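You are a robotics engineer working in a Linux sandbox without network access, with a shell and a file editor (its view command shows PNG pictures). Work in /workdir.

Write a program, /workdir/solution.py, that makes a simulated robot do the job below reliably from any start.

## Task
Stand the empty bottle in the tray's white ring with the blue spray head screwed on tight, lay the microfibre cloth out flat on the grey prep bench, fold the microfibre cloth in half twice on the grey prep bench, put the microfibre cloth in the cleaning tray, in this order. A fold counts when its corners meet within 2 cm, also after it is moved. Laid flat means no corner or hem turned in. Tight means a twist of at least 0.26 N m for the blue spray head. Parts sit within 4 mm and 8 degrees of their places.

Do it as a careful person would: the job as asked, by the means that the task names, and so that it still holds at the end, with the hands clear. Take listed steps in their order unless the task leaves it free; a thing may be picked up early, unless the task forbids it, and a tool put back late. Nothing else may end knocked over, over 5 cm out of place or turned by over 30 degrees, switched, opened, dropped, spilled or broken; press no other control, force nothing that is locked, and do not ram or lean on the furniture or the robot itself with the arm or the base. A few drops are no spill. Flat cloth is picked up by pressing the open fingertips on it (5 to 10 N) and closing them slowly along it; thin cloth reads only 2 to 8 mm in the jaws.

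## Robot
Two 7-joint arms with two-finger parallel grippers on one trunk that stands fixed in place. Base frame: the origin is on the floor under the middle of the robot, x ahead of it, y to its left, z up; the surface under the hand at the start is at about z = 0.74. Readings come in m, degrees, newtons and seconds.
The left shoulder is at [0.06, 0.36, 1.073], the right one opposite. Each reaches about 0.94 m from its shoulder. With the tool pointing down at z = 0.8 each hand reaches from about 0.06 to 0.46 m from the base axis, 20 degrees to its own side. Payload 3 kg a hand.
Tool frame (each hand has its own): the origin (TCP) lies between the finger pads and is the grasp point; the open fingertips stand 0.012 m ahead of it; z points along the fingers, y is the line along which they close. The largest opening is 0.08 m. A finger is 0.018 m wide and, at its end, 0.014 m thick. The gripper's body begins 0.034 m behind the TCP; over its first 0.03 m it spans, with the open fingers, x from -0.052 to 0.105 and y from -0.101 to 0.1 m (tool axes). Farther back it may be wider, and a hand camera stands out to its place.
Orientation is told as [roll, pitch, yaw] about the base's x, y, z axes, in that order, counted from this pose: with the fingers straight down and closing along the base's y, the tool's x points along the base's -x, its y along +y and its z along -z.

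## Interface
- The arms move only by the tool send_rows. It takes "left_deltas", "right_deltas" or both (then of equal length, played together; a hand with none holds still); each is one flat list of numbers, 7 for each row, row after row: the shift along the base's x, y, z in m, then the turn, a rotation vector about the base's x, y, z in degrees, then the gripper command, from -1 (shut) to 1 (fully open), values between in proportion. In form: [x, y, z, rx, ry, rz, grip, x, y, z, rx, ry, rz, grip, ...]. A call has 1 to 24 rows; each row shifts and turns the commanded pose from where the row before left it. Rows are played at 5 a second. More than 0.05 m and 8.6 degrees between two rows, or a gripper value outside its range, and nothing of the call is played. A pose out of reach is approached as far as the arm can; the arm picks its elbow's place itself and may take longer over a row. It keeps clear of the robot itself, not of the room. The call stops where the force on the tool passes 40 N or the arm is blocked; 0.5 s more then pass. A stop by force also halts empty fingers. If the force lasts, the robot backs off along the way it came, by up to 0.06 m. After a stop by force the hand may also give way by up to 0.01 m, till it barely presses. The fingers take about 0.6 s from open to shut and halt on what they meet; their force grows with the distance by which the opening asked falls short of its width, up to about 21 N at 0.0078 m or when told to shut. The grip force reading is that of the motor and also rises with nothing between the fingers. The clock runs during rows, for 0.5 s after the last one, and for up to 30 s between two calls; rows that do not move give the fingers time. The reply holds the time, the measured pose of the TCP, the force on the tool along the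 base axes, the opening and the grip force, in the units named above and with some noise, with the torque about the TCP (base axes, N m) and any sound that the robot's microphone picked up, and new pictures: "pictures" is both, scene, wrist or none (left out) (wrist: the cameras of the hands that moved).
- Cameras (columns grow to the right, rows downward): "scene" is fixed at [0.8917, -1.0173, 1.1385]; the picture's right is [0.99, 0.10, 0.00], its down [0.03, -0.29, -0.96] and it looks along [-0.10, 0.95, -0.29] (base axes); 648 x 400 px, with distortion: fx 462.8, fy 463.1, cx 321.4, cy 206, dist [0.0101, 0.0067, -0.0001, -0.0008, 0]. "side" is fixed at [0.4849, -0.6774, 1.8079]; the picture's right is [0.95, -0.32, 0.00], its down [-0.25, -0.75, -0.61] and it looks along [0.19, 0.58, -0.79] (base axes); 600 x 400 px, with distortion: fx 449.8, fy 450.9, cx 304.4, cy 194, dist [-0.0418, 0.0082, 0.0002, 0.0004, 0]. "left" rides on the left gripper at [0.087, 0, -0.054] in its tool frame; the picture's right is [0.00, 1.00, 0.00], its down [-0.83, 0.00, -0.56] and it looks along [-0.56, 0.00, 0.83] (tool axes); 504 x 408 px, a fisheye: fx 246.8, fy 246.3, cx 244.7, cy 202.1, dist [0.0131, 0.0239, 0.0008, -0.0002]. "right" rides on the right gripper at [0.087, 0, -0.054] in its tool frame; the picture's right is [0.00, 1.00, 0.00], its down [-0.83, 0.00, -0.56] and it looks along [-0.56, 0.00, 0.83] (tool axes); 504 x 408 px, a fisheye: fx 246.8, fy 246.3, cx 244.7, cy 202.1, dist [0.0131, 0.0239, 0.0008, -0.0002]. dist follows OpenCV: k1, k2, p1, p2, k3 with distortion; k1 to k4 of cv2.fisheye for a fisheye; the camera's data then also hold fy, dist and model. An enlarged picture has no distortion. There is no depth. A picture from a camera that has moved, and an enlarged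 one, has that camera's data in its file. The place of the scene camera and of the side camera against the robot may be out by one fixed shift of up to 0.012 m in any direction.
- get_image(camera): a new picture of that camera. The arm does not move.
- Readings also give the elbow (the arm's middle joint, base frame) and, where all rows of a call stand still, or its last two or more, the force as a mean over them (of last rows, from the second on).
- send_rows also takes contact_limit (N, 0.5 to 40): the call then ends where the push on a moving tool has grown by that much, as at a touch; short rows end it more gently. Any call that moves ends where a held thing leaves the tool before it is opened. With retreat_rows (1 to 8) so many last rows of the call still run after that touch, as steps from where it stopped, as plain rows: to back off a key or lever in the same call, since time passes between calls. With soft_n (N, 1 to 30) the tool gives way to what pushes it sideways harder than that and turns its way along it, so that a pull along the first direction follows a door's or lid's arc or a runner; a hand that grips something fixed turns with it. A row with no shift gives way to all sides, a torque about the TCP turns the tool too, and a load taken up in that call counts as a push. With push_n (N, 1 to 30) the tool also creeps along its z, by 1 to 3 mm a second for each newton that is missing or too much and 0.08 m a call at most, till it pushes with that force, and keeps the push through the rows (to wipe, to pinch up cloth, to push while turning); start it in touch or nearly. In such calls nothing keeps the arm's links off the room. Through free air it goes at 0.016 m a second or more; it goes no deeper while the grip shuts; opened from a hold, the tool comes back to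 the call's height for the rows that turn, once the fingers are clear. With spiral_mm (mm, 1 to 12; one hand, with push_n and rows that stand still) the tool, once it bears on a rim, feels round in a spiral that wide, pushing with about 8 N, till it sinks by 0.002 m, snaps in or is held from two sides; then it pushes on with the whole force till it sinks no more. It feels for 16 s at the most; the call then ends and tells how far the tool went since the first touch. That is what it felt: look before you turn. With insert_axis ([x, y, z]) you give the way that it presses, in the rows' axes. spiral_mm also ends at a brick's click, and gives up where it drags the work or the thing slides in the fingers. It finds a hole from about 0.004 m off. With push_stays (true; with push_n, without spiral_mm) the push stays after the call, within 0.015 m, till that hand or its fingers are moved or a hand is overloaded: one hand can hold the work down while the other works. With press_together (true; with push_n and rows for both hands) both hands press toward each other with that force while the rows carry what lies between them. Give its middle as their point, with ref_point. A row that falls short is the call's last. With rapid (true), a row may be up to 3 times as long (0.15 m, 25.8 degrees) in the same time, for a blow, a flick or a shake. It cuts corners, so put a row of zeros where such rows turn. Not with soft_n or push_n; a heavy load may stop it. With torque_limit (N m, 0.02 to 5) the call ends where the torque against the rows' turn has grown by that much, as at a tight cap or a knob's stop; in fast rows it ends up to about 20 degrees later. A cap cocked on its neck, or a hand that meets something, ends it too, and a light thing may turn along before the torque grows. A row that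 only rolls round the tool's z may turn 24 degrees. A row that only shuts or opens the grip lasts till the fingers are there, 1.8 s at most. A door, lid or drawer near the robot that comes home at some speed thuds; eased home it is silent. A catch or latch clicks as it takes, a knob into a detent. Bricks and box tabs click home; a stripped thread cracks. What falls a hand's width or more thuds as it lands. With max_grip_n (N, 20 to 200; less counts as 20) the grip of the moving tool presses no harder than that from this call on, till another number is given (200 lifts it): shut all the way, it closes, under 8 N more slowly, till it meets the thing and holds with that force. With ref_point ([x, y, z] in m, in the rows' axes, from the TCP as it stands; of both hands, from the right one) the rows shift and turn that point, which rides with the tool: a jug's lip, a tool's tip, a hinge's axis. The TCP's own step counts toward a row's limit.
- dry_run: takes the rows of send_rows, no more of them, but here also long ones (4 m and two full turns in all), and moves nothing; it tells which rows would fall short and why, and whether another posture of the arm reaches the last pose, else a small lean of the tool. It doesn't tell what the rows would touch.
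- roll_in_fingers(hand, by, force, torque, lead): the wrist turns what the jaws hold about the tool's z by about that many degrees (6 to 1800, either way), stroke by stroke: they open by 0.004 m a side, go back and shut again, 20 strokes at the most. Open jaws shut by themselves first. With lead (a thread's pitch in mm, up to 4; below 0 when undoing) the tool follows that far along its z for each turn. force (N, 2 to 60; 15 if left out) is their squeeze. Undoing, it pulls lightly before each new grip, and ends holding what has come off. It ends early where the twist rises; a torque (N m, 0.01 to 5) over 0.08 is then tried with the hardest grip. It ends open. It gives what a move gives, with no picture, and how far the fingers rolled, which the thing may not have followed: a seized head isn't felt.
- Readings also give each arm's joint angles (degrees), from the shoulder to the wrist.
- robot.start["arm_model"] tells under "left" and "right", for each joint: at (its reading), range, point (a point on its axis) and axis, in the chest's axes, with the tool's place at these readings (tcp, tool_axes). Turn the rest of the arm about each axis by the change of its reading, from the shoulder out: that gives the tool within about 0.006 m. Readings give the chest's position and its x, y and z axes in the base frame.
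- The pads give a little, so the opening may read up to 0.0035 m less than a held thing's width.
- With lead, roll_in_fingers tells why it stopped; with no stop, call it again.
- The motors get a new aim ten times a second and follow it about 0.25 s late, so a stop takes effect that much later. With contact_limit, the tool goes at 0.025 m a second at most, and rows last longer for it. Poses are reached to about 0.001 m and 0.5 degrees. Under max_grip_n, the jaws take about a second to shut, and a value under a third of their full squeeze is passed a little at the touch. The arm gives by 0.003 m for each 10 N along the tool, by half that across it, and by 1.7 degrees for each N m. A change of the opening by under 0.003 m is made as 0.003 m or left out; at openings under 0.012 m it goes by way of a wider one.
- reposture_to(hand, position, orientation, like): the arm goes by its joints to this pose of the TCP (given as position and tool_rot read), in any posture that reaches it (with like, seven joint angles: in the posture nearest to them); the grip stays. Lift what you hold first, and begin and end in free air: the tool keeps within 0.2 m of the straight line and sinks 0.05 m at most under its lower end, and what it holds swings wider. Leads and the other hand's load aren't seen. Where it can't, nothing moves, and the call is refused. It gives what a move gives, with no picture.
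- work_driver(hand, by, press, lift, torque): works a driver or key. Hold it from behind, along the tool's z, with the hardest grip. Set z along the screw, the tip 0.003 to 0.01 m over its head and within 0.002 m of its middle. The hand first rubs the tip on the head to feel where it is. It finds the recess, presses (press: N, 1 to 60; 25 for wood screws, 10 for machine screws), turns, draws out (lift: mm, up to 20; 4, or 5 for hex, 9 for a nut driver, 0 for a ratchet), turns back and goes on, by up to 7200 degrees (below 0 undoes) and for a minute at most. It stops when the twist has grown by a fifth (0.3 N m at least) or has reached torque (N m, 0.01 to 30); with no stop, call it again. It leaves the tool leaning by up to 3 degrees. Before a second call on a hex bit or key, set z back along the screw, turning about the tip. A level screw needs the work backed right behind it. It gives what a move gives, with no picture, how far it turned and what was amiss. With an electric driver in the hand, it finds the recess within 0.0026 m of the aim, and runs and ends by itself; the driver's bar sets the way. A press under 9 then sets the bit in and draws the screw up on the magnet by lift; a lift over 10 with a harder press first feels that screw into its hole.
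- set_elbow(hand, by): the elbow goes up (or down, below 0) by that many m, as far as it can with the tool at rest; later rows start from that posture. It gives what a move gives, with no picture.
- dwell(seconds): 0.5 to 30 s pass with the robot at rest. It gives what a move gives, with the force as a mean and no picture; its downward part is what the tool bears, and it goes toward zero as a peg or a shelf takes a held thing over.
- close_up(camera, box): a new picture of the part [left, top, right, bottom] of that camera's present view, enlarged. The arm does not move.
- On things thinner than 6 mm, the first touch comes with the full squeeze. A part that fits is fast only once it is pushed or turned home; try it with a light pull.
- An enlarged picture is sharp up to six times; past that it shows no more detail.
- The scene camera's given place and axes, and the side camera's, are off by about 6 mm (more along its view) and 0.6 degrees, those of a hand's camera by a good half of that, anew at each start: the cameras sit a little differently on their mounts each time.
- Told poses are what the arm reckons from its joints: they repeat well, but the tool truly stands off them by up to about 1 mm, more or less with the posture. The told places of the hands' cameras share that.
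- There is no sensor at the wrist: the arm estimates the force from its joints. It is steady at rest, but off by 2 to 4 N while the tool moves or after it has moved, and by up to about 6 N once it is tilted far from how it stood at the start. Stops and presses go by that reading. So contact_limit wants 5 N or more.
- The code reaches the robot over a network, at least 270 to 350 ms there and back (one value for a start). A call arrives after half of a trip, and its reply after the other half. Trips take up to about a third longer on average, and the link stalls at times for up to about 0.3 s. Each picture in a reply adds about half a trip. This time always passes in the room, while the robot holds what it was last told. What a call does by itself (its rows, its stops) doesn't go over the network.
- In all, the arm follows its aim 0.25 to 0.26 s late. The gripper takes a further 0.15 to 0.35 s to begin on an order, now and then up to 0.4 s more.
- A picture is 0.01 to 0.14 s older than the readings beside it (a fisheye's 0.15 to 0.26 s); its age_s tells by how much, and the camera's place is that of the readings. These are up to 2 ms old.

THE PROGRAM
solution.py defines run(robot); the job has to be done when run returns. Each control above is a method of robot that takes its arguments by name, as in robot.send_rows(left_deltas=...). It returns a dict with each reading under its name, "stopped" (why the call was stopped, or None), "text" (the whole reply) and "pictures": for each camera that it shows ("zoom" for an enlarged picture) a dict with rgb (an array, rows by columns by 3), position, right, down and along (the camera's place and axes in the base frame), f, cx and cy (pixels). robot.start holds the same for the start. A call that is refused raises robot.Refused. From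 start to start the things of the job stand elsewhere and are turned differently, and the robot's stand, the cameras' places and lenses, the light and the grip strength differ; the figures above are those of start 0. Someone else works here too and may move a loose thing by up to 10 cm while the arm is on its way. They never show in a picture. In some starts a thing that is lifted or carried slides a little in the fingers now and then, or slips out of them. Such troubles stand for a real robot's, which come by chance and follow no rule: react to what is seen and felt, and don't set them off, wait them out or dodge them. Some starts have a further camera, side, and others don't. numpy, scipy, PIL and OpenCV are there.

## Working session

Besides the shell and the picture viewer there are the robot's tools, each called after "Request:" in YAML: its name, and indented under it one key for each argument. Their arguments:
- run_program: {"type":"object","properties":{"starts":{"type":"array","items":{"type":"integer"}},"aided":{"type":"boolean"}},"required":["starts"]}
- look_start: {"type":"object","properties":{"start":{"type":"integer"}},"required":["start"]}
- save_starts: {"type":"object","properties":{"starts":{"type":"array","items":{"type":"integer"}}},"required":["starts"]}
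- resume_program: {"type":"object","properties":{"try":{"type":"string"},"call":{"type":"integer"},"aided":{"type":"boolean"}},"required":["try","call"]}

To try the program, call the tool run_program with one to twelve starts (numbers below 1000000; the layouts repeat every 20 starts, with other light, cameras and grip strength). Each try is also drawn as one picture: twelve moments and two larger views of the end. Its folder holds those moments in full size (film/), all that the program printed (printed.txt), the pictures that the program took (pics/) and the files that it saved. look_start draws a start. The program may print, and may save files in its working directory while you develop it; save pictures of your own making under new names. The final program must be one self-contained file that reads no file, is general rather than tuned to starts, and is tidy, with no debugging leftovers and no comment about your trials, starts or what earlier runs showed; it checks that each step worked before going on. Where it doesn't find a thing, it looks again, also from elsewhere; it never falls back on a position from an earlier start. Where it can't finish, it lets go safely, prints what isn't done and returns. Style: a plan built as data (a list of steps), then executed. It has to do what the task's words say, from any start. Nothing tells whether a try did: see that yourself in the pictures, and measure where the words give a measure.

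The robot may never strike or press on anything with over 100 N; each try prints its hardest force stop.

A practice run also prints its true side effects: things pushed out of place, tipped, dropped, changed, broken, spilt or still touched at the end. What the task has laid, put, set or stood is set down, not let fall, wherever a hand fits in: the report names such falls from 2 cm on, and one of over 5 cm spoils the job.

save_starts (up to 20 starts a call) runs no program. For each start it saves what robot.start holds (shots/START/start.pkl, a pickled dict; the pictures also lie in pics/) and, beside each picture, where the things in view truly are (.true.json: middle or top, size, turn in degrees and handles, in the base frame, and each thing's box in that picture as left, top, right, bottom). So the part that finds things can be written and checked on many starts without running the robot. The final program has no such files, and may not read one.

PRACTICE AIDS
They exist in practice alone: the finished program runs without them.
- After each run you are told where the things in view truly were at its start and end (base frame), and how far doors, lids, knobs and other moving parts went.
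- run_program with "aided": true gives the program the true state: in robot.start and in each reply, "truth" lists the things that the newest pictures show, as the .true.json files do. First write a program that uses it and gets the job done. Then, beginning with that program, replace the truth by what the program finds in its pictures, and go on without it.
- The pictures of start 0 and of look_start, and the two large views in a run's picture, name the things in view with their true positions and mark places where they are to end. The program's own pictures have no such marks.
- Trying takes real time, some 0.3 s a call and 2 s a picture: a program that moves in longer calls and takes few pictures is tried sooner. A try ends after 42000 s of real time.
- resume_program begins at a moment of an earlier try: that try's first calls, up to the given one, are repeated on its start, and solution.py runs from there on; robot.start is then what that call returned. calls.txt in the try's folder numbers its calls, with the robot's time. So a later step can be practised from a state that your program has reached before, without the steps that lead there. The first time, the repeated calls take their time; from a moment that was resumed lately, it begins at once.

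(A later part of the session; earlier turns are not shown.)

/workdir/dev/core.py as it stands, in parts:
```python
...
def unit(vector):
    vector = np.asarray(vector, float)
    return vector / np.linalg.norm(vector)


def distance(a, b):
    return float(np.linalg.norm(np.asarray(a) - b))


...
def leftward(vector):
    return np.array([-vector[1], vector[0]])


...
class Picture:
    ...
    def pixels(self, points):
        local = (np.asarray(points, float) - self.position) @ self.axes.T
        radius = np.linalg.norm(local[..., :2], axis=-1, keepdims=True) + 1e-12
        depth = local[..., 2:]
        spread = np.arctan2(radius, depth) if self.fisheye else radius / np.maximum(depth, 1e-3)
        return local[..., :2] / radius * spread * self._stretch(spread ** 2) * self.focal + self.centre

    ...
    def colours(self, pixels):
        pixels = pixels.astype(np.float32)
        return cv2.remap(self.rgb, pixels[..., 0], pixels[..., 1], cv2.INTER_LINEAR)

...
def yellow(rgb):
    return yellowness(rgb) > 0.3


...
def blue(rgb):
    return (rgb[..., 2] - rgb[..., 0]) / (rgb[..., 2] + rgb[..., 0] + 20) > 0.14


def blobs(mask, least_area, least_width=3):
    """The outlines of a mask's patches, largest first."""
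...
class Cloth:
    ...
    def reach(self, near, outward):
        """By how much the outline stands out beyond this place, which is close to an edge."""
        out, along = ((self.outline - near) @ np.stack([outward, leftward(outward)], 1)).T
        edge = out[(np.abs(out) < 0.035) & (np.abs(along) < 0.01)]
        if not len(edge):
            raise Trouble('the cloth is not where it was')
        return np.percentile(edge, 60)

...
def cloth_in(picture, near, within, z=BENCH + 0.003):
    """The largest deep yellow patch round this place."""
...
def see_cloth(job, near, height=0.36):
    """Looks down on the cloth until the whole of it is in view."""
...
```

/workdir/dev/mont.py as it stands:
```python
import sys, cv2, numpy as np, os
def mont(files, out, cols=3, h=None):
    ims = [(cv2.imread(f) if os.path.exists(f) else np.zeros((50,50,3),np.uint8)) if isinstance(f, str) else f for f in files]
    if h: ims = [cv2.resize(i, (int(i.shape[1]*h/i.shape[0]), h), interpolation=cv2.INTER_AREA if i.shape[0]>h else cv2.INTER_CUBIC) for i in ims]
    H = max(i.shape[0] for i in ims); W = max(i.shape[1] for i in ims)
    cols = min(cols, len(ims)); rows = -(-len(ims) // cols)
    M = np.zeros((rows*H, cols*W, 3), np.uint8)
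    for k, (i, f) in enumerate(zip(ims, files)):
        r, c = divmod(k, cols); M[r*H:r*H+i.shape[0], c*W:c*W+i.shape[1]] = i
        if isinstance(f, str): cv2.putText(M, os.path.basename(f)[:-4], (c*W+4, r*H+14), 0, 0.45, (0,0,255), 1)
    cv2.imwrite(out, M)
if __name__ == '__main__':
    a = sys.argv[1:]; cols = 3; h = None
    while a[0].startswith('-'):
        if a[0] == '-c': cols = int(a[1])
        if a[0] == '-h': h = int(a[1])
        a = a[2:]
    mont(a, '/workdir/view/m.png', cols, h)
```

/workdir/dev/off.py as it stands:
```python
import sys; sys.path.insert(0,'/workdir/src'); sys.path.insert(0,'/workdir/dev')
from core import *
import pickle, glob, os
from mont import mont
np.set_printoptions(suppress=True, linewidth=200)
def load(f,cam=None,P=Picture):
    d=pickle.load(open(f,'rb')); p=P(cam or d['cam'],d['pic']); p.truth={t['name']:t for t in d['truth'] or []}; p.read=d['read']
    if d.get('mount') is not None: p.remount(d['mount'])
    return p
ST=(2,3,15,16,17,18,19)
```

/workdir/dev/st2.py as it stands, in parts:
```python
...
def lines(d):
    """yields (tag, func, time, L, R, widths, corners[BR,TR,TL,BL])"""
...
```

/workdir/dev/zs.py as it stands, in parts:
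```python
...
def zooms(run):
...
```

View /workdir/view/m.png

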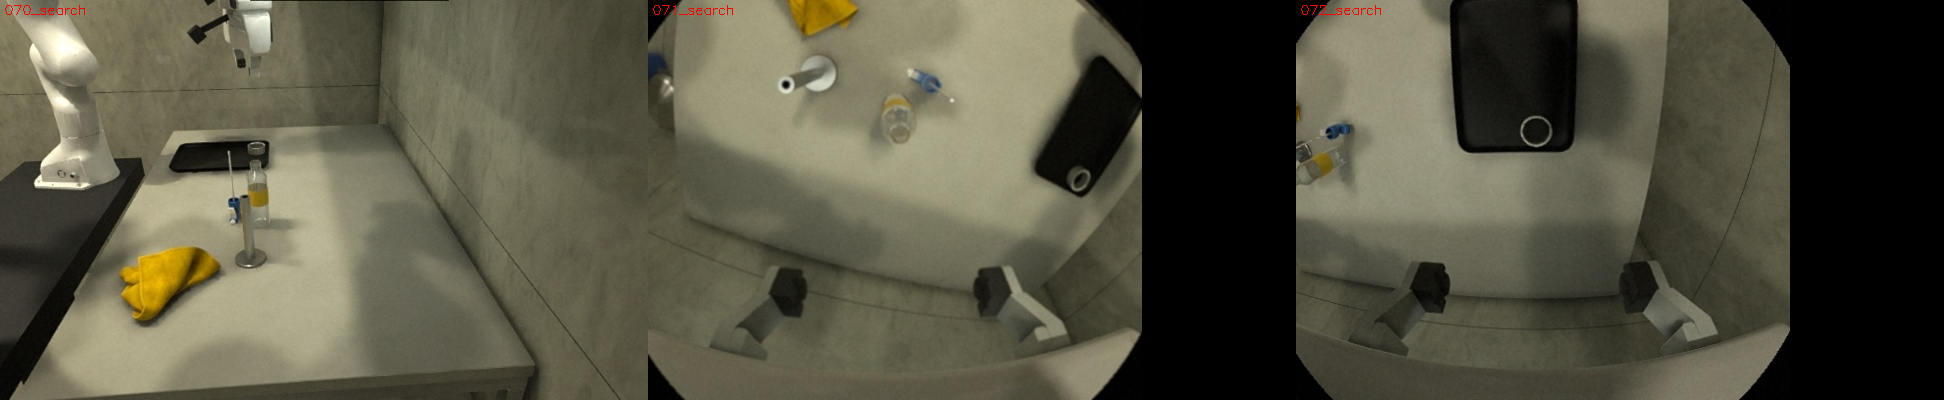

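```bash
cd /workdir; for r in 024_start9 025_start2 026_start8 031_start133 033_start161 033_start167; do grep -h -A2 'held thing left' runs/$r/log.txt | grep -v '^!!' | head -2 | sed 's/T[-0-9.\/]* //; s/(right hand).*//' | cut -c1-170; done; grep -h 'held thing left' runs/032_start148/log.txt | cut -c1-200 | head -3; python - <<'E'
import sys; sys.path.insert(0,'/workdir/dev')
from off import *
ims=[]
for f in ('033_start162/035','033_start166/043','033_start166/057'):
    p=load('runs/%s_sight_head.pkl'%f); o=blobs(blue(p.rgb),2000,11); im=cv2.imread('runs/%s_sight_head.jpg'%f)
    for x in o: cv2.polylines(im,[x.astype(np.int32)],True,(0,0,255),2)
    ims.append(cv2.resize(im,(400,400)))
cv2.imwrite('view/m.png',np.hstack(ims))
E
```

```text
111 set_head_on_neck L(560 -17 816) y90 w43.7 R(522 -126 992) y108 w0.0 b(560 -19 822) y-94 t0 h(520 -120 844) y-71 t0 stopped in row 5 
114 let_go L(560 -17 816) y90 w43.7 R(522 -126 1000) y108 w50.2 b(560 -19 822) y-94 t0 h(520 -120 844) y-71 t0
74 set_head_on_neck L(641 84 815) y90 w43.7 R(740 -32 1030) y102 w0.0 b(641 84 822) y-54 t0 h(739 -24 856) y-76 t4 stopped in row 6 
77 let_go L(641 84 815) y90 w43.7 R(740 -32 1030) y102 w50.4 b(641 84 822) y-54 t0 h(739 -24 856) y-76 t4
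68 set_head_on_neck L(532 -14 816) y89 w43.8 R(542 -109 1014) y96 w0.0 b(532 -16 822) y-99 t0 h(543 -102 844) y-81 t0 stopped in row 5 
70 let_go L(532 -14 816) y89 w43.8 R(542 -109 1014) y96 w50.1 b(532 -16 822) y-99 t0 h(543 -102 844) y-81 t0
76 set_head_on_neck L(589 -19 816) y88 w43.0 R(591 -135 1021) y117 w0.0 b(589 -20 822) y-98 t0 h(588 -129 844) y-61 t0 stopped in row 5 
79 let_go L(589 -19 816) y88 w43.0 R(591 -135 1021) y117 w50.4 b(589 -20 822) y-98 t0 h(588 -129 844) y-61 t0
70 set_head_on_neck L(634 -5 815) y89 w43.7 R(671 -95 1029) y121 w0.0 b(634 -6 822) y-94 t0 h(666 -90 844) y-61 t0 stopped in row 6 
72 let_go L(634 -5 815) y89 w43.7 R(671 -95 1029) y121 w49.5 b(634 -6 822) y-94 t0 h(666 -90 844) y-61 t0
74 set_head_on_neck L(613 116 816) y84 w44.1 R(673 2 992) y121 w0.0 b(613 116 823) y-70 t3 h(671 6 844) y-58 t0 stopped in row 4 
76 let_go L(613 116 816) y84 w44.1 R(673 2 992) y121 w50.3 b(613 116 823) y-70 t3 h(671 6 844) y-58 t0
51  L(430 562 1080) y-29 w80.0 R(542 -109 1015) y96 w0.0 T-0.03/-0.06 b(532 -17 822) y-99 t0 h(542 -103 844) y-82 t0 stopped in row 16 (right hand): the held thing left the tool; the commanded pose is
61  L(532 37 940) y-29 w0.0 R(430 -359 1080) y30 w79.4 T0.19/-0.12 b(531 -17 822) y-102 t0 h(542 -103 844) y-82 t0 stopped in row 15 (left hand): the held thing left the tool; the commanded pose is no
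```

View /workdir/view/m.png

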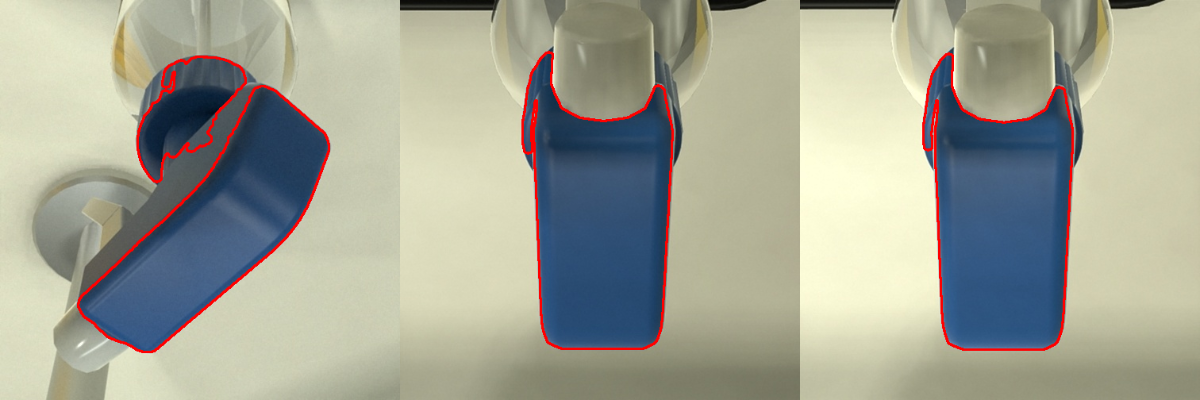

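```bash
cd /workdir; cat > /tmp/f2.py <<'E'
import sys; sys.path.insert(0,'/workdir/dev')
from st2 import *
for d in sorted(glob.glob('/workdir/runs/%s_start*'%sys.argv[1])):
    seq=[]
    for tag,fn,t,L,R,w,c in lines(d):
        if tag=='f1' and fn in('close_on_cloth','lift_left_end','fold_again','release_cloth'): seq.append((fn,L,w,c))
        elif seq and tag!='f1':
            if seq[-2][0]=='fold_again':
                q=seq[-5:]; b=q[0][3]
                print(d[-3:],len(seq),'BR',*[f((x[3][0]-b[0])[:2]) for x in q[1:]],'| BL-tcp pre',f(b[3]-q[0][1]*[1,1,0]),'pin',f(q[1][3][3]-q[1][1]*[1,1,0]),'end',f(q[3][3][3]-q[3][1]*[1,1,0]),'rel',f(q[4][3][3]-q[3][1]*[1,1,0]),'| tcp-BRtop',f((q[3][1]-q[2][3][0])[:2]),'BL-BR',f((q[4][3][3]-q[4][3][0])[:2]))
            seq=[]
E
python /tmp/f2.py 033
cat > /tmp/fs.py <<'E'
import sys; sys.path.insert(0,'/workdir/dev')
from off import *
for d in sorted(glob.glob('runs/033_start*')):
    fs=sorted(glob.glob(d+'/*_fold_once.pkl'))
    for a,b in zip(fs[::2],fs[1::2]):
        P={'left':load(a),'right':load(b)}; c=np.array(P['right'].truth['microfibre cloth']['own_corners']); c=c[np.argsort(c[:,2])[:2]]; c=c[np.argsort(-c[:,1])]
        across=unit((c[0]-c[1])[:2]); away=-leftward(across); out=''
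        for h,k,s in (('left',c[0],1),('right',c[1],-1)):
            k2=k[:2]; cl=cloth_in(P[h],k2-0.05*away-0.05*s*across,0.11)
            def R(*a):
                try: return '%3.0f'%(cl.reach(*a)*1000)
                except Trouble: return '  -'
            out+=' | z%2d hem '%(k[2]*1000-740)+' '.join(R(k2-s*across*e,away) for e in (.012,.04,.07,.1,.125))+' side '+' '.join(R(k2-away*e,s*across) for e in (.012,.04,.07,.1,.125))
        print(d[-3:],'w%.0f'%(distance(c[0][:2],c[1][:2])*1000),out)
E
python /tmp/fs.py
```

```text
156 5 BR (0 2) (0 2) (3 -7) (3 -7) | BL-tcp pre (71 13 7) pin (67 15 9) end (71 5 19) rel (71 5 17) | tcp-BRtop (-62 -7) BL-BR (6 7)
157 5 BR (0 2) (0 2) (2 -7) (2 -7) | BL-tcp pre (67 16 2) pin (65 17 4) end (66 8 22) rel (67 9 21) | tcp-BRtop (-64 -11) BL-BR (1 7)
159 5 BR (0 2) (0 2) (2 -6) (2 -8) | BL-tcp pre (62 10 8) pin (60 15 11) end (57 -8 26) rel (64 -11 13) | tcp-BRtop (-63 7) BL-BR (-1 6)
160 5 BR (0 2) (0 2) (2 -3) (2 -3) | BL-tcp pre (62 16 7) pin (60 18 7) end (63 4 17) rel (64 4 16) | tcp-BRtop (-63 -7) BL-BR (-1 2)
161 10 BR (0 0) (0 0) (0 -5) (1 -6) | BL-tcp pre (60 14 7) pin (55 11 6) end (54 1 23) rel (55 -2 16) | tcp-BRtop (-63 4) BL-BR (-9 8)
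162 5 BR (0 3) (-1 3) (0 -4) (1 -2) | BL-tcp pre (59 11 14) pin (56 14 16) end (59 -9 24) rel (63 -6 12) | tcp-BRtop (-65 7) BL-BR (-4 6)
163 15 BR (0 -1) (0 -1) (0 -8) (0 -8) | BL-tcp pre (70 24 9) pin (65 18 10) end (73 4 19) rel (73 5 20) | tcp-BRtop (-67 7) BL-BR (6 19)
163 5 BR (2 17) (2 17) (2 15) (2 15) | BL-tcp pre (66 9 8) pin (51 26 14) end (57 1 28) rel (62 -2 15) | tcp-BRtop (-64 13) BL-BR (-2 13)
164 5 BR (6 20) (6 20) (8 15) (8 15) | BL-tcp pre (69 8 11) pin (47 23 17) end (52 4 50) rel (60 -13 23) | tcp-BRtop (-66 18) BL-BR (-8 10)
165 5 BR (-2 16) (-2 16) (-1 15) (0 15) | BL-tcp pre (64 14 5) pin (50 23 8) end (46 10 51) rel (68 -4 21) | tcp-BRtop (-72 14) BL-BR (-6 11)
166 5 BR (0 9) (0 9) (1 5) (1 5) | BL-tcp pre (68 14 3) pin (61 22 2) end (69 11 26) rel (70 9 18) | tcp-BRtop (-65 -3) BL-BR (4 10)
167 10 BR (1 10) (1 10) (1 9) (2 9) | BL-tcp pre (70 24 2) pin (61 35 2) end (62 28 49) rel (79 -6 14) | tcp-BRtop (-66 2) BL-BR (12 -3)
156 w255  | z13 hem   4   7   5   6   3 side  -2  -2  -2  -3  -4 | z 9 hem   9   9   6   6   5 side  -1   2   2   3   4
157 w250  | z 2 hem  -2  -1  -2  -0  -2 side  -2  -1   1   1  -0 | z 2 hem   7   6   5   5   3 side   4   7   5   6   7
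159 w257  | z 4 hem  -3  -2  -3  -3  -2 side  -3   1   1   2   1 | z 3 hem   1   2   3   3   3 side  -2  -1   1   0   0
159 w249  | z10 hem   1  -2  -2   0   1 side   3   4   4   4   4 | z11 hem   2   2   4   2   5 side   1   4   5   4   4
160 w255  | z16 hem   8   5   3   1   1 side   2   4   4   5   5 | z 6 hem   4   6   5   5   4 side  -1  -1  -2  -3  -3
161 w248  | z10 hem  -1  -1  -2   1  -1 side   4   8   9   8   9 | z 9 hem   4   1   1   1   2 side   2   1   1   1   1
161 w252  | z 2 hem   2  -2  -3  -2  -5 side   3   7   7   6   6 | z 2 hem   1   2   2   3   3 side  -2  -1   0   0  -2
162 w254  | z17 hem   9   6   3   3   4 side   3   3   5   7   7 | z10 hem   6   4   5   5   7 side  -1  -1  -1  -3  -3
163 w254  | z 9 hem   1   2   1   1  -1 side   1   3   2   3   2 | z 3 hem   3   5   3   3  -1 side  -0   1   0   1   1
163 w243  | z12 hem   2  -2  -2   0   3 side   3   5   8   9   9 | z19 hem  10   1   3   2   6 side   3   6   5   4   5
164 w255  | z13 hem   4   4   3   4   1 side  -0  -0   0   1   0 | z 2 hem   5   9   6   7   6 side  -1   2   1   1   1
165 w256  | z12 hem   4   0  -1  -3  -3 side   0   5   5   5   5 | z 7 hem   5   6   5   4   3 side  -1  -1  -1  -1  -2
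166 w255  | z 7 hem   3   3  -1  -1  -0 side   1   3   3   2   2 | z 5 hem   5   4   6   6   7 side   1   2   2   2   0
167 w254  | z 5 hem  -1  -1  -2  -3  -7 side   1   2   2   2   2 | z 7 hem   5   5   6   5   5 side   1   2   2   2   2
```

```bash
cd /workdir; python /tmp/f1.py 032 | cut -c1-190; cat > /tmp/fs2.py <<'E'
import sys; sys.path.insert(0,'/workdir/dev')
from off import *
for d in sorted(glob.glob('runs/033_start*')):
    fs=sorted(glob.glob(d+'/*.pkl'))
    for i,f in enumerate(fs):
        if 'lift_left_end' not in f or 'see_cloth' not in fs[i+1]: continue
        top=load(f); hov=load(fs[i-1]); ov=load([g for g in fs[:i] if 'see_cloth' in g][-1])
        def T(p): c=np.array(p.truth['microfibre cloth']['own_corners']); return c[np.argsort(c[:,1])]
        c0=T(ov); c1=T(top); cl=cloth_in(ov,c0.mean(0)[:2]-[.08,0],.32); A,C=cl.away,cl.across
        if np.ptp(T(load(fs[i+1]))[:,1])>.1: continue
        out=''
        for name,p,k,s in (('ovR',ov,c0[0],-1),('topR',top,c1[0],-1),('ovL',ov,c0[3],1),('hovL',hov,c0[3],1)):
            part=cloth_in(p,k[:2]-.07*A,.1)
            def R(*a):
                try: return '%3.0f'%(part.reach(*a)*1000)
                except Trouble: return '  -'
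            out+=' | %s z%2d'%(name,k[2]*1000-740)+''.join(R(k[:2]-A*e,s*C) for e in (.015,.04,.07,.1,.13))
        print(d[-3:],out,'| cam',((top.position[:2]-c1[0][:2])*1000).round())
E
python /tmp/fs2.py
```

```text
146 a2  | R B:-13 -13 -11 -10 zB9 len335 over 51 est 37 end-Btop -33 T-B(15 -3) | L B:-11 -11 -8 -7 zB14 len331 over 53 est 36 end-Btop -35 T-B(14 2)
147 a4  | R B:-16 -15 -10 -10 zB4 len332 over 31 est 26 end-Btop -26 T-B(0 0) | L B:-10 -11 -10 -10 zB11 len332 over 15 est 18 end-Btop -20 T-B(-6 2)
150 a4  | R B:-17 -17 -14 -13 zB2 len333 over 31 est 26 end-Btop -26 T-B(1 1) | L B:-14 -14 -11 -10 zB3 len333 over 24 est 21 end-Btop -29 T-B(-9 4)
151 a0  | R B:-6 -4 18 18 zB6 len331 over 14 est 8 end-Btop -4 T-B(-12 -5) | L B:-9 -9 -3 -4 zB12 len330 over 10 est 15 end-Btop -11 T-B(-6 -3)
152 a6  | R B:-13 -13 -5 -4 zB12 len329 over 57 est 40 end-Btop -41 T-B(7 -4) | L B:-15 -15 -14 -14 zB6 len332 over 50 est 40 end-Btop -40 T-B(9 -2)
156  | ovR z20  1 -1 -4 -4 -1 | topR z19  7  3  1 -1  5 | ovL z 7 -3 -1 -2 -3 -0 | hovL z 7 -2 -1 -2 -3 -4 | cam [ 13. 143.]
157  | ovR z12  2  2  1 -1  1 | topR z13  5  6  5  2  8 | ovL z 2 -0  1  1 -0  1 | hovL z 2 -1 -0  0 -1 -2 | cam [  4. 145.]
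159  | ovR z22 -1 -2 -3 -3 -0 | topR z23  6  2 -1  0  6 | ovL z 8  2  4  1  0  1 | hovL z 8  2  3  1 -0 -2 | cam [ 10. 145.]
160  | ovR z 4  0 -1  0 -1 -1 | topR z 5  3  0  4 -0  0 | ovL z 7 -1 -1 -3 -4 -1 | hovL z 7 -2 -2 -3 -5 -7 | cam [  9. 151.]
161  | ovR z13  2  2  1  2  4 | topR z13  5  4  2  4  6 | ovL z 7  1  0  0  0  5 | hovL z 7  1 -1 -2 -1 -2 | cam [ 19. 137.]
162  | ovR z 5 -1 -2 -2 -2 -1 | topR z 6  2 -1 -2 -1  1 | ovL z14  2  1 -1 -1 -1 | hovL z14  2  0 -0 -1 -3 | cam [ 13. 147.]
163  | ovR z 9 -0 -3 -2 -3  1 | topR z 9  4 -0  1 -1  4 | ovL z 9  2  1  2  2  5 | hovL z 9  1  0 -1  0  0 | cam [ 13. 142.]
163  | ovR z16 -2 -4 -5 -4 -2 | topR z15  2 -1 -2 -1  3 | ovL z 8  3  5  5  5  5 | hovL z 8  3  4  5  5  4 | cam [  3. 139.]
164  | ovR z12 -2 -4 -5 -6 -1 | topR z11  5  3 -2 -2  6 | ovL z11 -1 -2 -3 -4 -2 | hovL z11 -1 -2 -2 -3 -5 | cam [ 28. 128.]
165  | ovR z 8  1 -1  1 -1 -0 | topR z 7  2 -1  2 -2 -0 | ovL z 5 -2 -1 -2 -4 -2 | hovL z 5 -1 -0 -2 -3 -5 | cam [ 12. 134.]
166  | ovR z 2  1 -1  1 -1 -0 | topR z 2  3 -0  4  0  2 | ovL z 3 -1  1 -1 -2  1 | hovL z 3 -1  0 -1 -2 -3 | cam [ 12. 144.]
167  | ovR z 4 -1 -2 -2 -4 -3 | topR z 4  2 -1  2 -1  1 | ovL z 2  0 -0 -2 -2  6 | hovL z 2  0 -1 -2 -3 -1 | cam [  1. 129.]
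```

```bash
cd /workdir; for s in 159 160 162; do awk '/^## f1/{n=0;buf=""} {n++; buf=buf "\n" $0} /^## f2 t/{print buf; exit}' runs/033_start$s/log.txt | grep 'see_cloth d\|corner_in\|lift_left_end L\|fold_again L\|close_on_cloth L' | sed 's/R([-0-9 ]*) y[-0-9]* w[0-9.]*//' | cut -c1-150 | head -6; grep -B2 '^## f1' runs/033_start$s/log.txt | grep 'see_cloth d' | tail -1; done
```

```text
   > corner_in (696 403)
608 pinch_cloth/close_on_cloth L(626 391 762) y-177 w46.0  (697 394 18) (688 401 8) (705 152 8) (707 139 22) 0.51 top25 stops so far: 1, the hardest a
612 pinch_cloth/close_on_cloth L(627 388 760) y-177 w3.8  (699 398 17) (687 403 11) (705 154 9) (706 144 23) 0.49 top28 stops so far: 1, the hardest a
616 fold_again/lift_left_end L(631 287 855) y-177 w3.2  (696 262 104) (688 298 113) (705 154 8) (706 144 23) 0.35 top114 stops so far: 1, the hardest 
   > corner_in (706 145)
619 fold_again L(642 161 772) y-177 w3.2  (714 146 26) (699 153 26) (707 146 4) (711 136 11) 0.27 top50 stops so far: 1, the hardest at 44 N
   > see_cloth d170 b270 s0.52 gaps(3 6 9 2) corners (533 398) (547 133) (698 398) (710 138)
   > corner_in (692 287)
399 pinch_cloth/close_on_cloth L(622 273 761) y-176 w45.7  (711 34 6) (706 21 4) (696 275 19) (684 289 7) 0.52 top25 stops so far: 1, the hardest at 4
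402 pinch_cloth/close_on_cloth L(623 272 757) y-176 w7.5  (711 36 5) (706 24 4) (697 278 18) (683 290 7) 0.5 top23 stops so far: 1, the hardest at 43 
405 fold_again/lift_left_end L(629 168 856) y-176 w3.6  (711 36 6) (706 24 5) (700 146 91) (689 161 98) 0.34 top113 stops so far: 1, the hardest at 43
   > corner_in (713 21)
408 fold_again L(648 29 771) y-176 w3.6  (713 31 2) (707 18 3) (724 29 7) (711 33 17) 0.28 top54 stops so far: 1, the hardest at 43 N
   > see_cloth d171 b270 s0.52 gaps(5 6 10 11) corners (532 277) (549 13) (697 280) (704 23)
   > corner_in (713 353)
424 pinch_cloth/close_on_cloth L(643 342 760) y-178 w46.0  (714 342 15) (702 353 14) (725 100 2) (720 88 5) 0.52 top19
428 pinch_cloth/close_on_cloth L(644 341 758) y-178 w6.7  (713 346 17) (700 355 16) (725 103 2) (719 93 6) 0.51 top22
430 fold_again/lift_left_end L(645 237 855) y-178 w3.2  (711 212 105) (702 231 107) (724 103 2) (719 93 6) 0.36 top115
   > corner_in (723 95)
433 fold_again L(659 110 772) y-178 w3.2  (728 97 14) (718 101 24) (725 96 2) (719 86 6) 0.27 top48
   > see_cloth d170 b271 s0.52 gaps(4 8 11 8) corners (547 349) (559 84) (715 346) (716 91)
```

```bash
cd /workdir; cat > /tmp/td.py <<'E'
import sys; sys.path.insert(0,'/workdir/dev')
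from off import *; from zs import *
CELL=0.00025
def strip(p, origin, outward, along, z, n_out, n_al):
    o=np.arange(*n_out,CELL); a=np.arange(*n_al,CELL)
    pts=origin+o[None,:,None]*outward+a[:,None,None]*along
    return p.colours(p.pixels(np.concatenate([pts,np.full(pts.shape[:2]+(1,),z)],-1))),o,a
def hems(p, origin, outward, along, span, z):
    rgb,o,a=strip(p,origin,outward,along,z,(-0.045,0.008),span)
    L=np.log(rgb[...,:2].mean(-1)+5); Y=yellow(rgb)
    k=np.zeros(41); k[20-11:20-1]=1/10; k[20-24:20-15]=-1/9
    k2=np.zeros(41); k2[20-8:20-2]=1/6; k2[20:20+4]=-1/4
    k=np.r_[np.zeros(0),k]; 
    kin=np.zeros(61); kin[30-11:30-2]=1/9; kin[30-24:30-15]=-1/9
    kout=np.zeros(61); kout[30-8:30-2]=1/6; kout[30:30+4]=-1/4
    A=cv2.filter2D(L,-1,kin[None]); B=np.where(np.roll(Y,-3,1),cv2.filter2D(L,-1,kout[None]),0.1)
    ok=np.roll(Y,4,1)
    best=[]
    for sl in np.arange(-.3,.31,.02):
        M=np.float32([[1,sl,-sl*len(a)/2],[0,1,0]]); W=lambda X:cv2.warpAffine(X.astype(np.float32),M,X.shape[::-1],flags=cv2.INTER_LINEAR|cv2.WARP_INVERSE_MAP)
        best.append((np.clip(W(A*ok),-.1,.12).mean(0),np.clip(W(B*ok),-.1,.12).mean(0)))
    best=np.array(best); S=np.minimum(best[:,0],best[:,1]*1.0+0.02); s=S.max(0); j=S.argmax(0)
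    pk=[i for i in range(30,len(s)) if s[i]==s[max(i-9,0):i+10].max() and s[i]>0.012]
    return [(round(o[i]*1000,1),round(best[j[i],0,i]*100,1),round(best[j[i],1,i]*100,1),round(-.3+.02*j[i],2)) for i in pk]
if __name__=='__main__':
  for st,k,f in zooms('033'):
    p=load(f+'.pkl')
    if p.fisheye or (st=='f1' and k==0): continue
    c=np.array(p.truth['microfibre cloth']['own_corners']); c=c[np.linalg.norm(c[:,:2]-p.position[:2],axis=1)<.08]
    ov=load([g for g in sorted(glob.glob(f[:-4]+'*see_cloth.pkl')) if g<f][-1]); cl=cloth_in(ov,c.mean(0)[:2],.3); A,C=cl.away,cl.across*(-1 if st=='f2' else 1)
    top=c[np.argmin(c[:,:2]@C)]
    K=A*(c[:,:2]@A).max()+C*(c[:,:2]@C).max()
    print(st,f[14:],'side',((top[:2]-K)@C*1000).round(),*[tuple(map(float,h)) for h in hems(p,K,C,A,(-.04,-.018),.755)],'| far',((top[:2]-K)@A*1000).round(),*[tuple(map(float,h)) for h in hems(p,top[:2]+A*((K-top[:2])@A),A,C,(-.024,-.006),.755)])
E
python /tmp/td.py | sed 's/, / /g' | cut -c1-260
```

```text
f1 033_start156/071_ side -11.0 (-30.0 2.0 -0.6000000238418579 0.18) (-25.7 3.0 -0.699999988079071 0.28) (-18.2 3.5 0.10000000149011612 -0.22) (-11.0 11.399999618530273 11.5 -0.1) (-2.2 10.600000381469727 10.0 0.0) | far -0.0 (-36.2 3.200000047683716 0.8999999
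f2 033_start156/076_ side -16.0 (-32.5 1.5 0.10000000149011612 -0.22) (-28.5 1.5 0.10000000149011612 0.3) (-15.2 9.600000381469727 11.699999809265137 -0.08) (-7.7 6.300000190734863 1.2999999523162842 -0.1) (-1.7 10.199999809265137 11.600000381469727 -0.08) | f
f1 033_start157/065_ side -9.0 (-24.7 1.5 0.10000000149011612 0.14) (-10.7 1.7000000476837158 0.8999999761581421 0.28) (-6.7 10.800000190734863 8.699999809265137 -0.12) (-0.5 12.0 10.300000190734863 -0.1) (-0.2 12.0 10.0 -0.08) (0.0 12.0 10.0 -0.06) | far -2.0
f2 033_start157/070_ side -16.0 (-25.0 2.5 0.5 0.1) (-14.0 8.300000190734863 9.300000190734863 -0.06) (-7.7 2.0999999046325684 2.799999952316284 -0.06) (0.3 9.399999618530273 9.600000381469727 -0.06) | far -0.0 (-24.5 3.0 1.399999976158142 -0.2) (1.5 11.0 9.0 
f1 033_start159/067_ side -12.0 (-36.2 2.4000000953674316 0.800000011920929 -0.3) (-11.5 9.699999809265137 11.300000190734863 -0.04) (-0.2 12.0 10.0 0.0) | far -2.0 (-37.2 1.399999976158142 0.6000000238418579 0.3) (-25.7 4.0 1.5 -0.3) (-16.5 2.4000000953674316
f1 033_start159/094_ side -7.0 (-22.0 1.899999976158142 -0.10000000149011612 0.14) (-4.5 10.100000381469727 11.800000190734863 0.0) (3.5 12.0 10.0 -0.04) | far 0.0 (-29.5 3.799999952316284 -0.4000000059604645 0.06) (-20.5 2.200000047683716 0.0 0.28) (-18.0 2.0
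f2 033_start159/099_ side -16.0 (-35.7 2.0999999046325684 0.4000000059604645 -0.1) (-26.0 1.7999999523162842 -0.20000000298023224 -0.2) (-17.2 7.099999904632568 7.900000095367432 -0.04) (-10.7 4.400000095367432 2.299999952316284 0.04) (-4.5 8.0 6.0999999046325
f1 033_start160/070_ side -15.0 (-20.2 3.700000047683716 1.7000000476837158 -0.02) (-13.0 10.600000381469727 12.0 0.02) (-7.5 5.699999809265137 1.600000023841858 -0.02) (-1.7 11.0 10.0 0.02) | far 0.0 (-17.0 2.0 0.4000000059604645 -0.3) (-1.7 12.0 10.0 0.14)
f2 033_start160/075_ side -14.0 (-31.7 1.7000000476837158 0.4000000059604645 0.14) (-14.7 10.5 10.899999618530273 0.0) (-7.0 12.0 8.600000381469727 -0.1) (-1.7 7.599999904632568 9.899999618530273 0.0) | far -12.0 (-18.7 3.5 1.2999999523162842 -0.28) (-9.2 12.0
f1 033_start161/091_ side -11.0 (-28.2 2.200000047683716 0.20000000298023224 -0.18) (-18.5 1.2000000476837158 0.20000000298023224 0.3) (-8.2 5.400000095367432 12.0 0.0) (1.8 11.600000381469727 10.600000381469727 -0.12) | far -0.0 (-16.0 1.7000000476837158 -0.1
f2 033_start161/099_ side -16.0 (-36.2 2.200000047683716 0.30000001192092896 -0.3) (-32.2 1.5 0.800000011920929 0.3) (-17.7 8.399999618530273 11.899999618530273 0.04) (-7.2 3.0 0.8999999761581421 -0.12) (-0.7 6.400000095367432 6.099999904632568 -0.08) | far -1
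f1 033_start162/079_ side -11.0 (-28.2 1.2999999523162842 -0.20000000298023224 0.16) (-18.0 2.200000047683716 0.20000000298023224 -0.26) (-8.7 11.800000190734863 11.899999618530273 -0.04) (1.8 10.399999618530273 10.199999809265137 0.02) | far -0.0 (-17.7 4.599
f2 033_start162/084_ side -17.0 (-37.0 2.200000047683716 1.399999976158142 -0.18) (-18.5 7.099999904632568 11.899999618530273 -0.06) (-10.5 10.399999618530273 10.300000190734863 -0.06) (-2.7 12.0 10.0 0.04) | far -7.0 (-0.5 7.300000190734863 10.0 0.06)
f1 033_start163/070_ side -7.0 (-4.5 12.0 11.800000190734863 -0.02) (1.8 12.0 10.0 0.0) (2.0 12.0 10.0 -0.04) (2.3 12.0 10.0 -0.06) (2.5 12.0 10.0 -0.04) | far -0.0 (-23.7 2.299999952316284 0.20000000298023224 -0.3) (-8.5 3.5 0.699999988079071 -0.1) (-2.0 9.10
f2 033_start163/081_ side -23.0 (-35.0 1.2999999523162842 -0.20000000298023224 0.22) (-21.7 7.300000190734863 12.0 -0.1) (-16.0 7.099999904632568 1.7000000476837158 -0.18) (-9.2 8.100000381469727 12.0 -0.1) (-2.0 10.800000190734863 9.600000381469727 0.06) | fa
f1 033_start163/105_ side -5.0 (-1.0 9.899999618530273 11.5 0.0) (4.0 7.800000190734863 10.0 -0.02) | far -0.0 (-29.2 4.699999809265137 -0.4000000059604645 -0.22) (-22.5 2.700000047683716 -0.10000000149011612 -0.12) (-14.0 3.4000000953674316 1.5 0.0) (-0.2 9.1
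f2 033_start163/110_ side -23.0 (-22.2 6.800000190734863 12.0 -0.06) (-15.2 5.699999809265137 2.5999999046325684 -0.02) (-9.2 7.900000095367432 11.5 -0.08) (-2.5 11.300000190734863 9.5 -0.02) | far -10.0 (-27.5 1.5 0.0 0.3) (-11.2 4.0 5.699999809265137 0.1) (-
f1 033_start164/071_ side -12.0 (-9.2 11.600000381469727 10.699999809265137 0.06) (-0.7 12.0 10.0 0.0) (-0.5 12.0 10.0 -0.02) (-0.2 12.0 10.0 0.0) (0.0 12.0 10.0 0.02) | far 0.0 (-35.7 2.799999952316284 0.800000011920929 0.22) (-18.0 3.0 0.8999999761581421 0.2
f2 033_start164/076_ side -19.0 (-21.2 8.100000381469727 11.399999618530273 0.0) (-11.5 2.799999952316284 0.5 -0.3) (-3.0 8.0 6.5 -0.08) | far -14.0 (-13.2 6.099999904632568 8.0 -0.1) (-7.2 3.700000047683716 2.200000047683716 -0.04) (-1.7 5.599999904632568 10.
f1 033_start165/071_ side -13.0 (-35.0 2.0 0.5 -0.2) (-10.5 6.400000095367432 11.800000190734863 0.0) (-1.2 9.399999618530273 9.899999618530273 -0.04) | far -0.0 (-33.5 2.200000047683716 1.100000023841858 0.3) (-21.7 1.2999999523162842 1.100000023841858 -0.16)
f2 033_start165/076_ side -20.0 (-23.0 9.399999618530273 12.0 0.04) (-18.0 3.200000047683716 -0.10000000149011612 -0.04) (-13.0 10.300000190734863 12.0 -0.08) (-8.2 3.0 1.0 -0.04) (-2.7 6.900000095367432 10.0 0.02) | far -10.0 (-32.0 2.4000000953674316 0.40000
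f1 033_start166/099_ side -16.0 (-36.2 1.7000000476837158 1.2000000476837158 -0.22) (-12.2 6.900000095367432 12.0 -0.04) (-6.2 7.0 3.9000000953674316 -0.02) (-0.2 6.599999904632568 10.0 -0.04) | far -0.0 (-26.7 1.7000000476837158 0.4000000059604645 -0.18) (-4.
f2 033_start166/104_ side -18.0 (-17.2 5.599999904632568 8.300000190734863 -0.12) (-10.7 6.199999809265137 2.0 -0.08) (-4.0 4.900000095367432 12.0 -0.1) | far -1.0 (-27.0 1.5 -0.4000000059604645 0.3) (-9.7 1.399999976158142 0.20000000298023224 -0.2)
f1 033_start167/089_ side -10.0 (-35.5 2.799999952316284 0.800000011920929 -0.2) (-21.5 1.7000000476837158 -0.30000001192092896 0.16) (-11.5 11.699999809265137 10.800000190734863 0.06) (-0.7 11.399999618530273 10.0 0.0) | far -2.0 (-36.2 2.0999999046325684 0.6
f2 033_start167/097_ side -16.0 (-27.7 2.0 0.4000000059604645 0.18) (-10.5 8.699999809265137 11.5 0.0) (-5.7 2.299999952316284 0.4000000059604645 -0.04) (-0.5 7.699999809265137 9.100000381469727 0.0) | far -11.0 (-30.0 2.4000000953674316 0.699999988079071 0.3)
```

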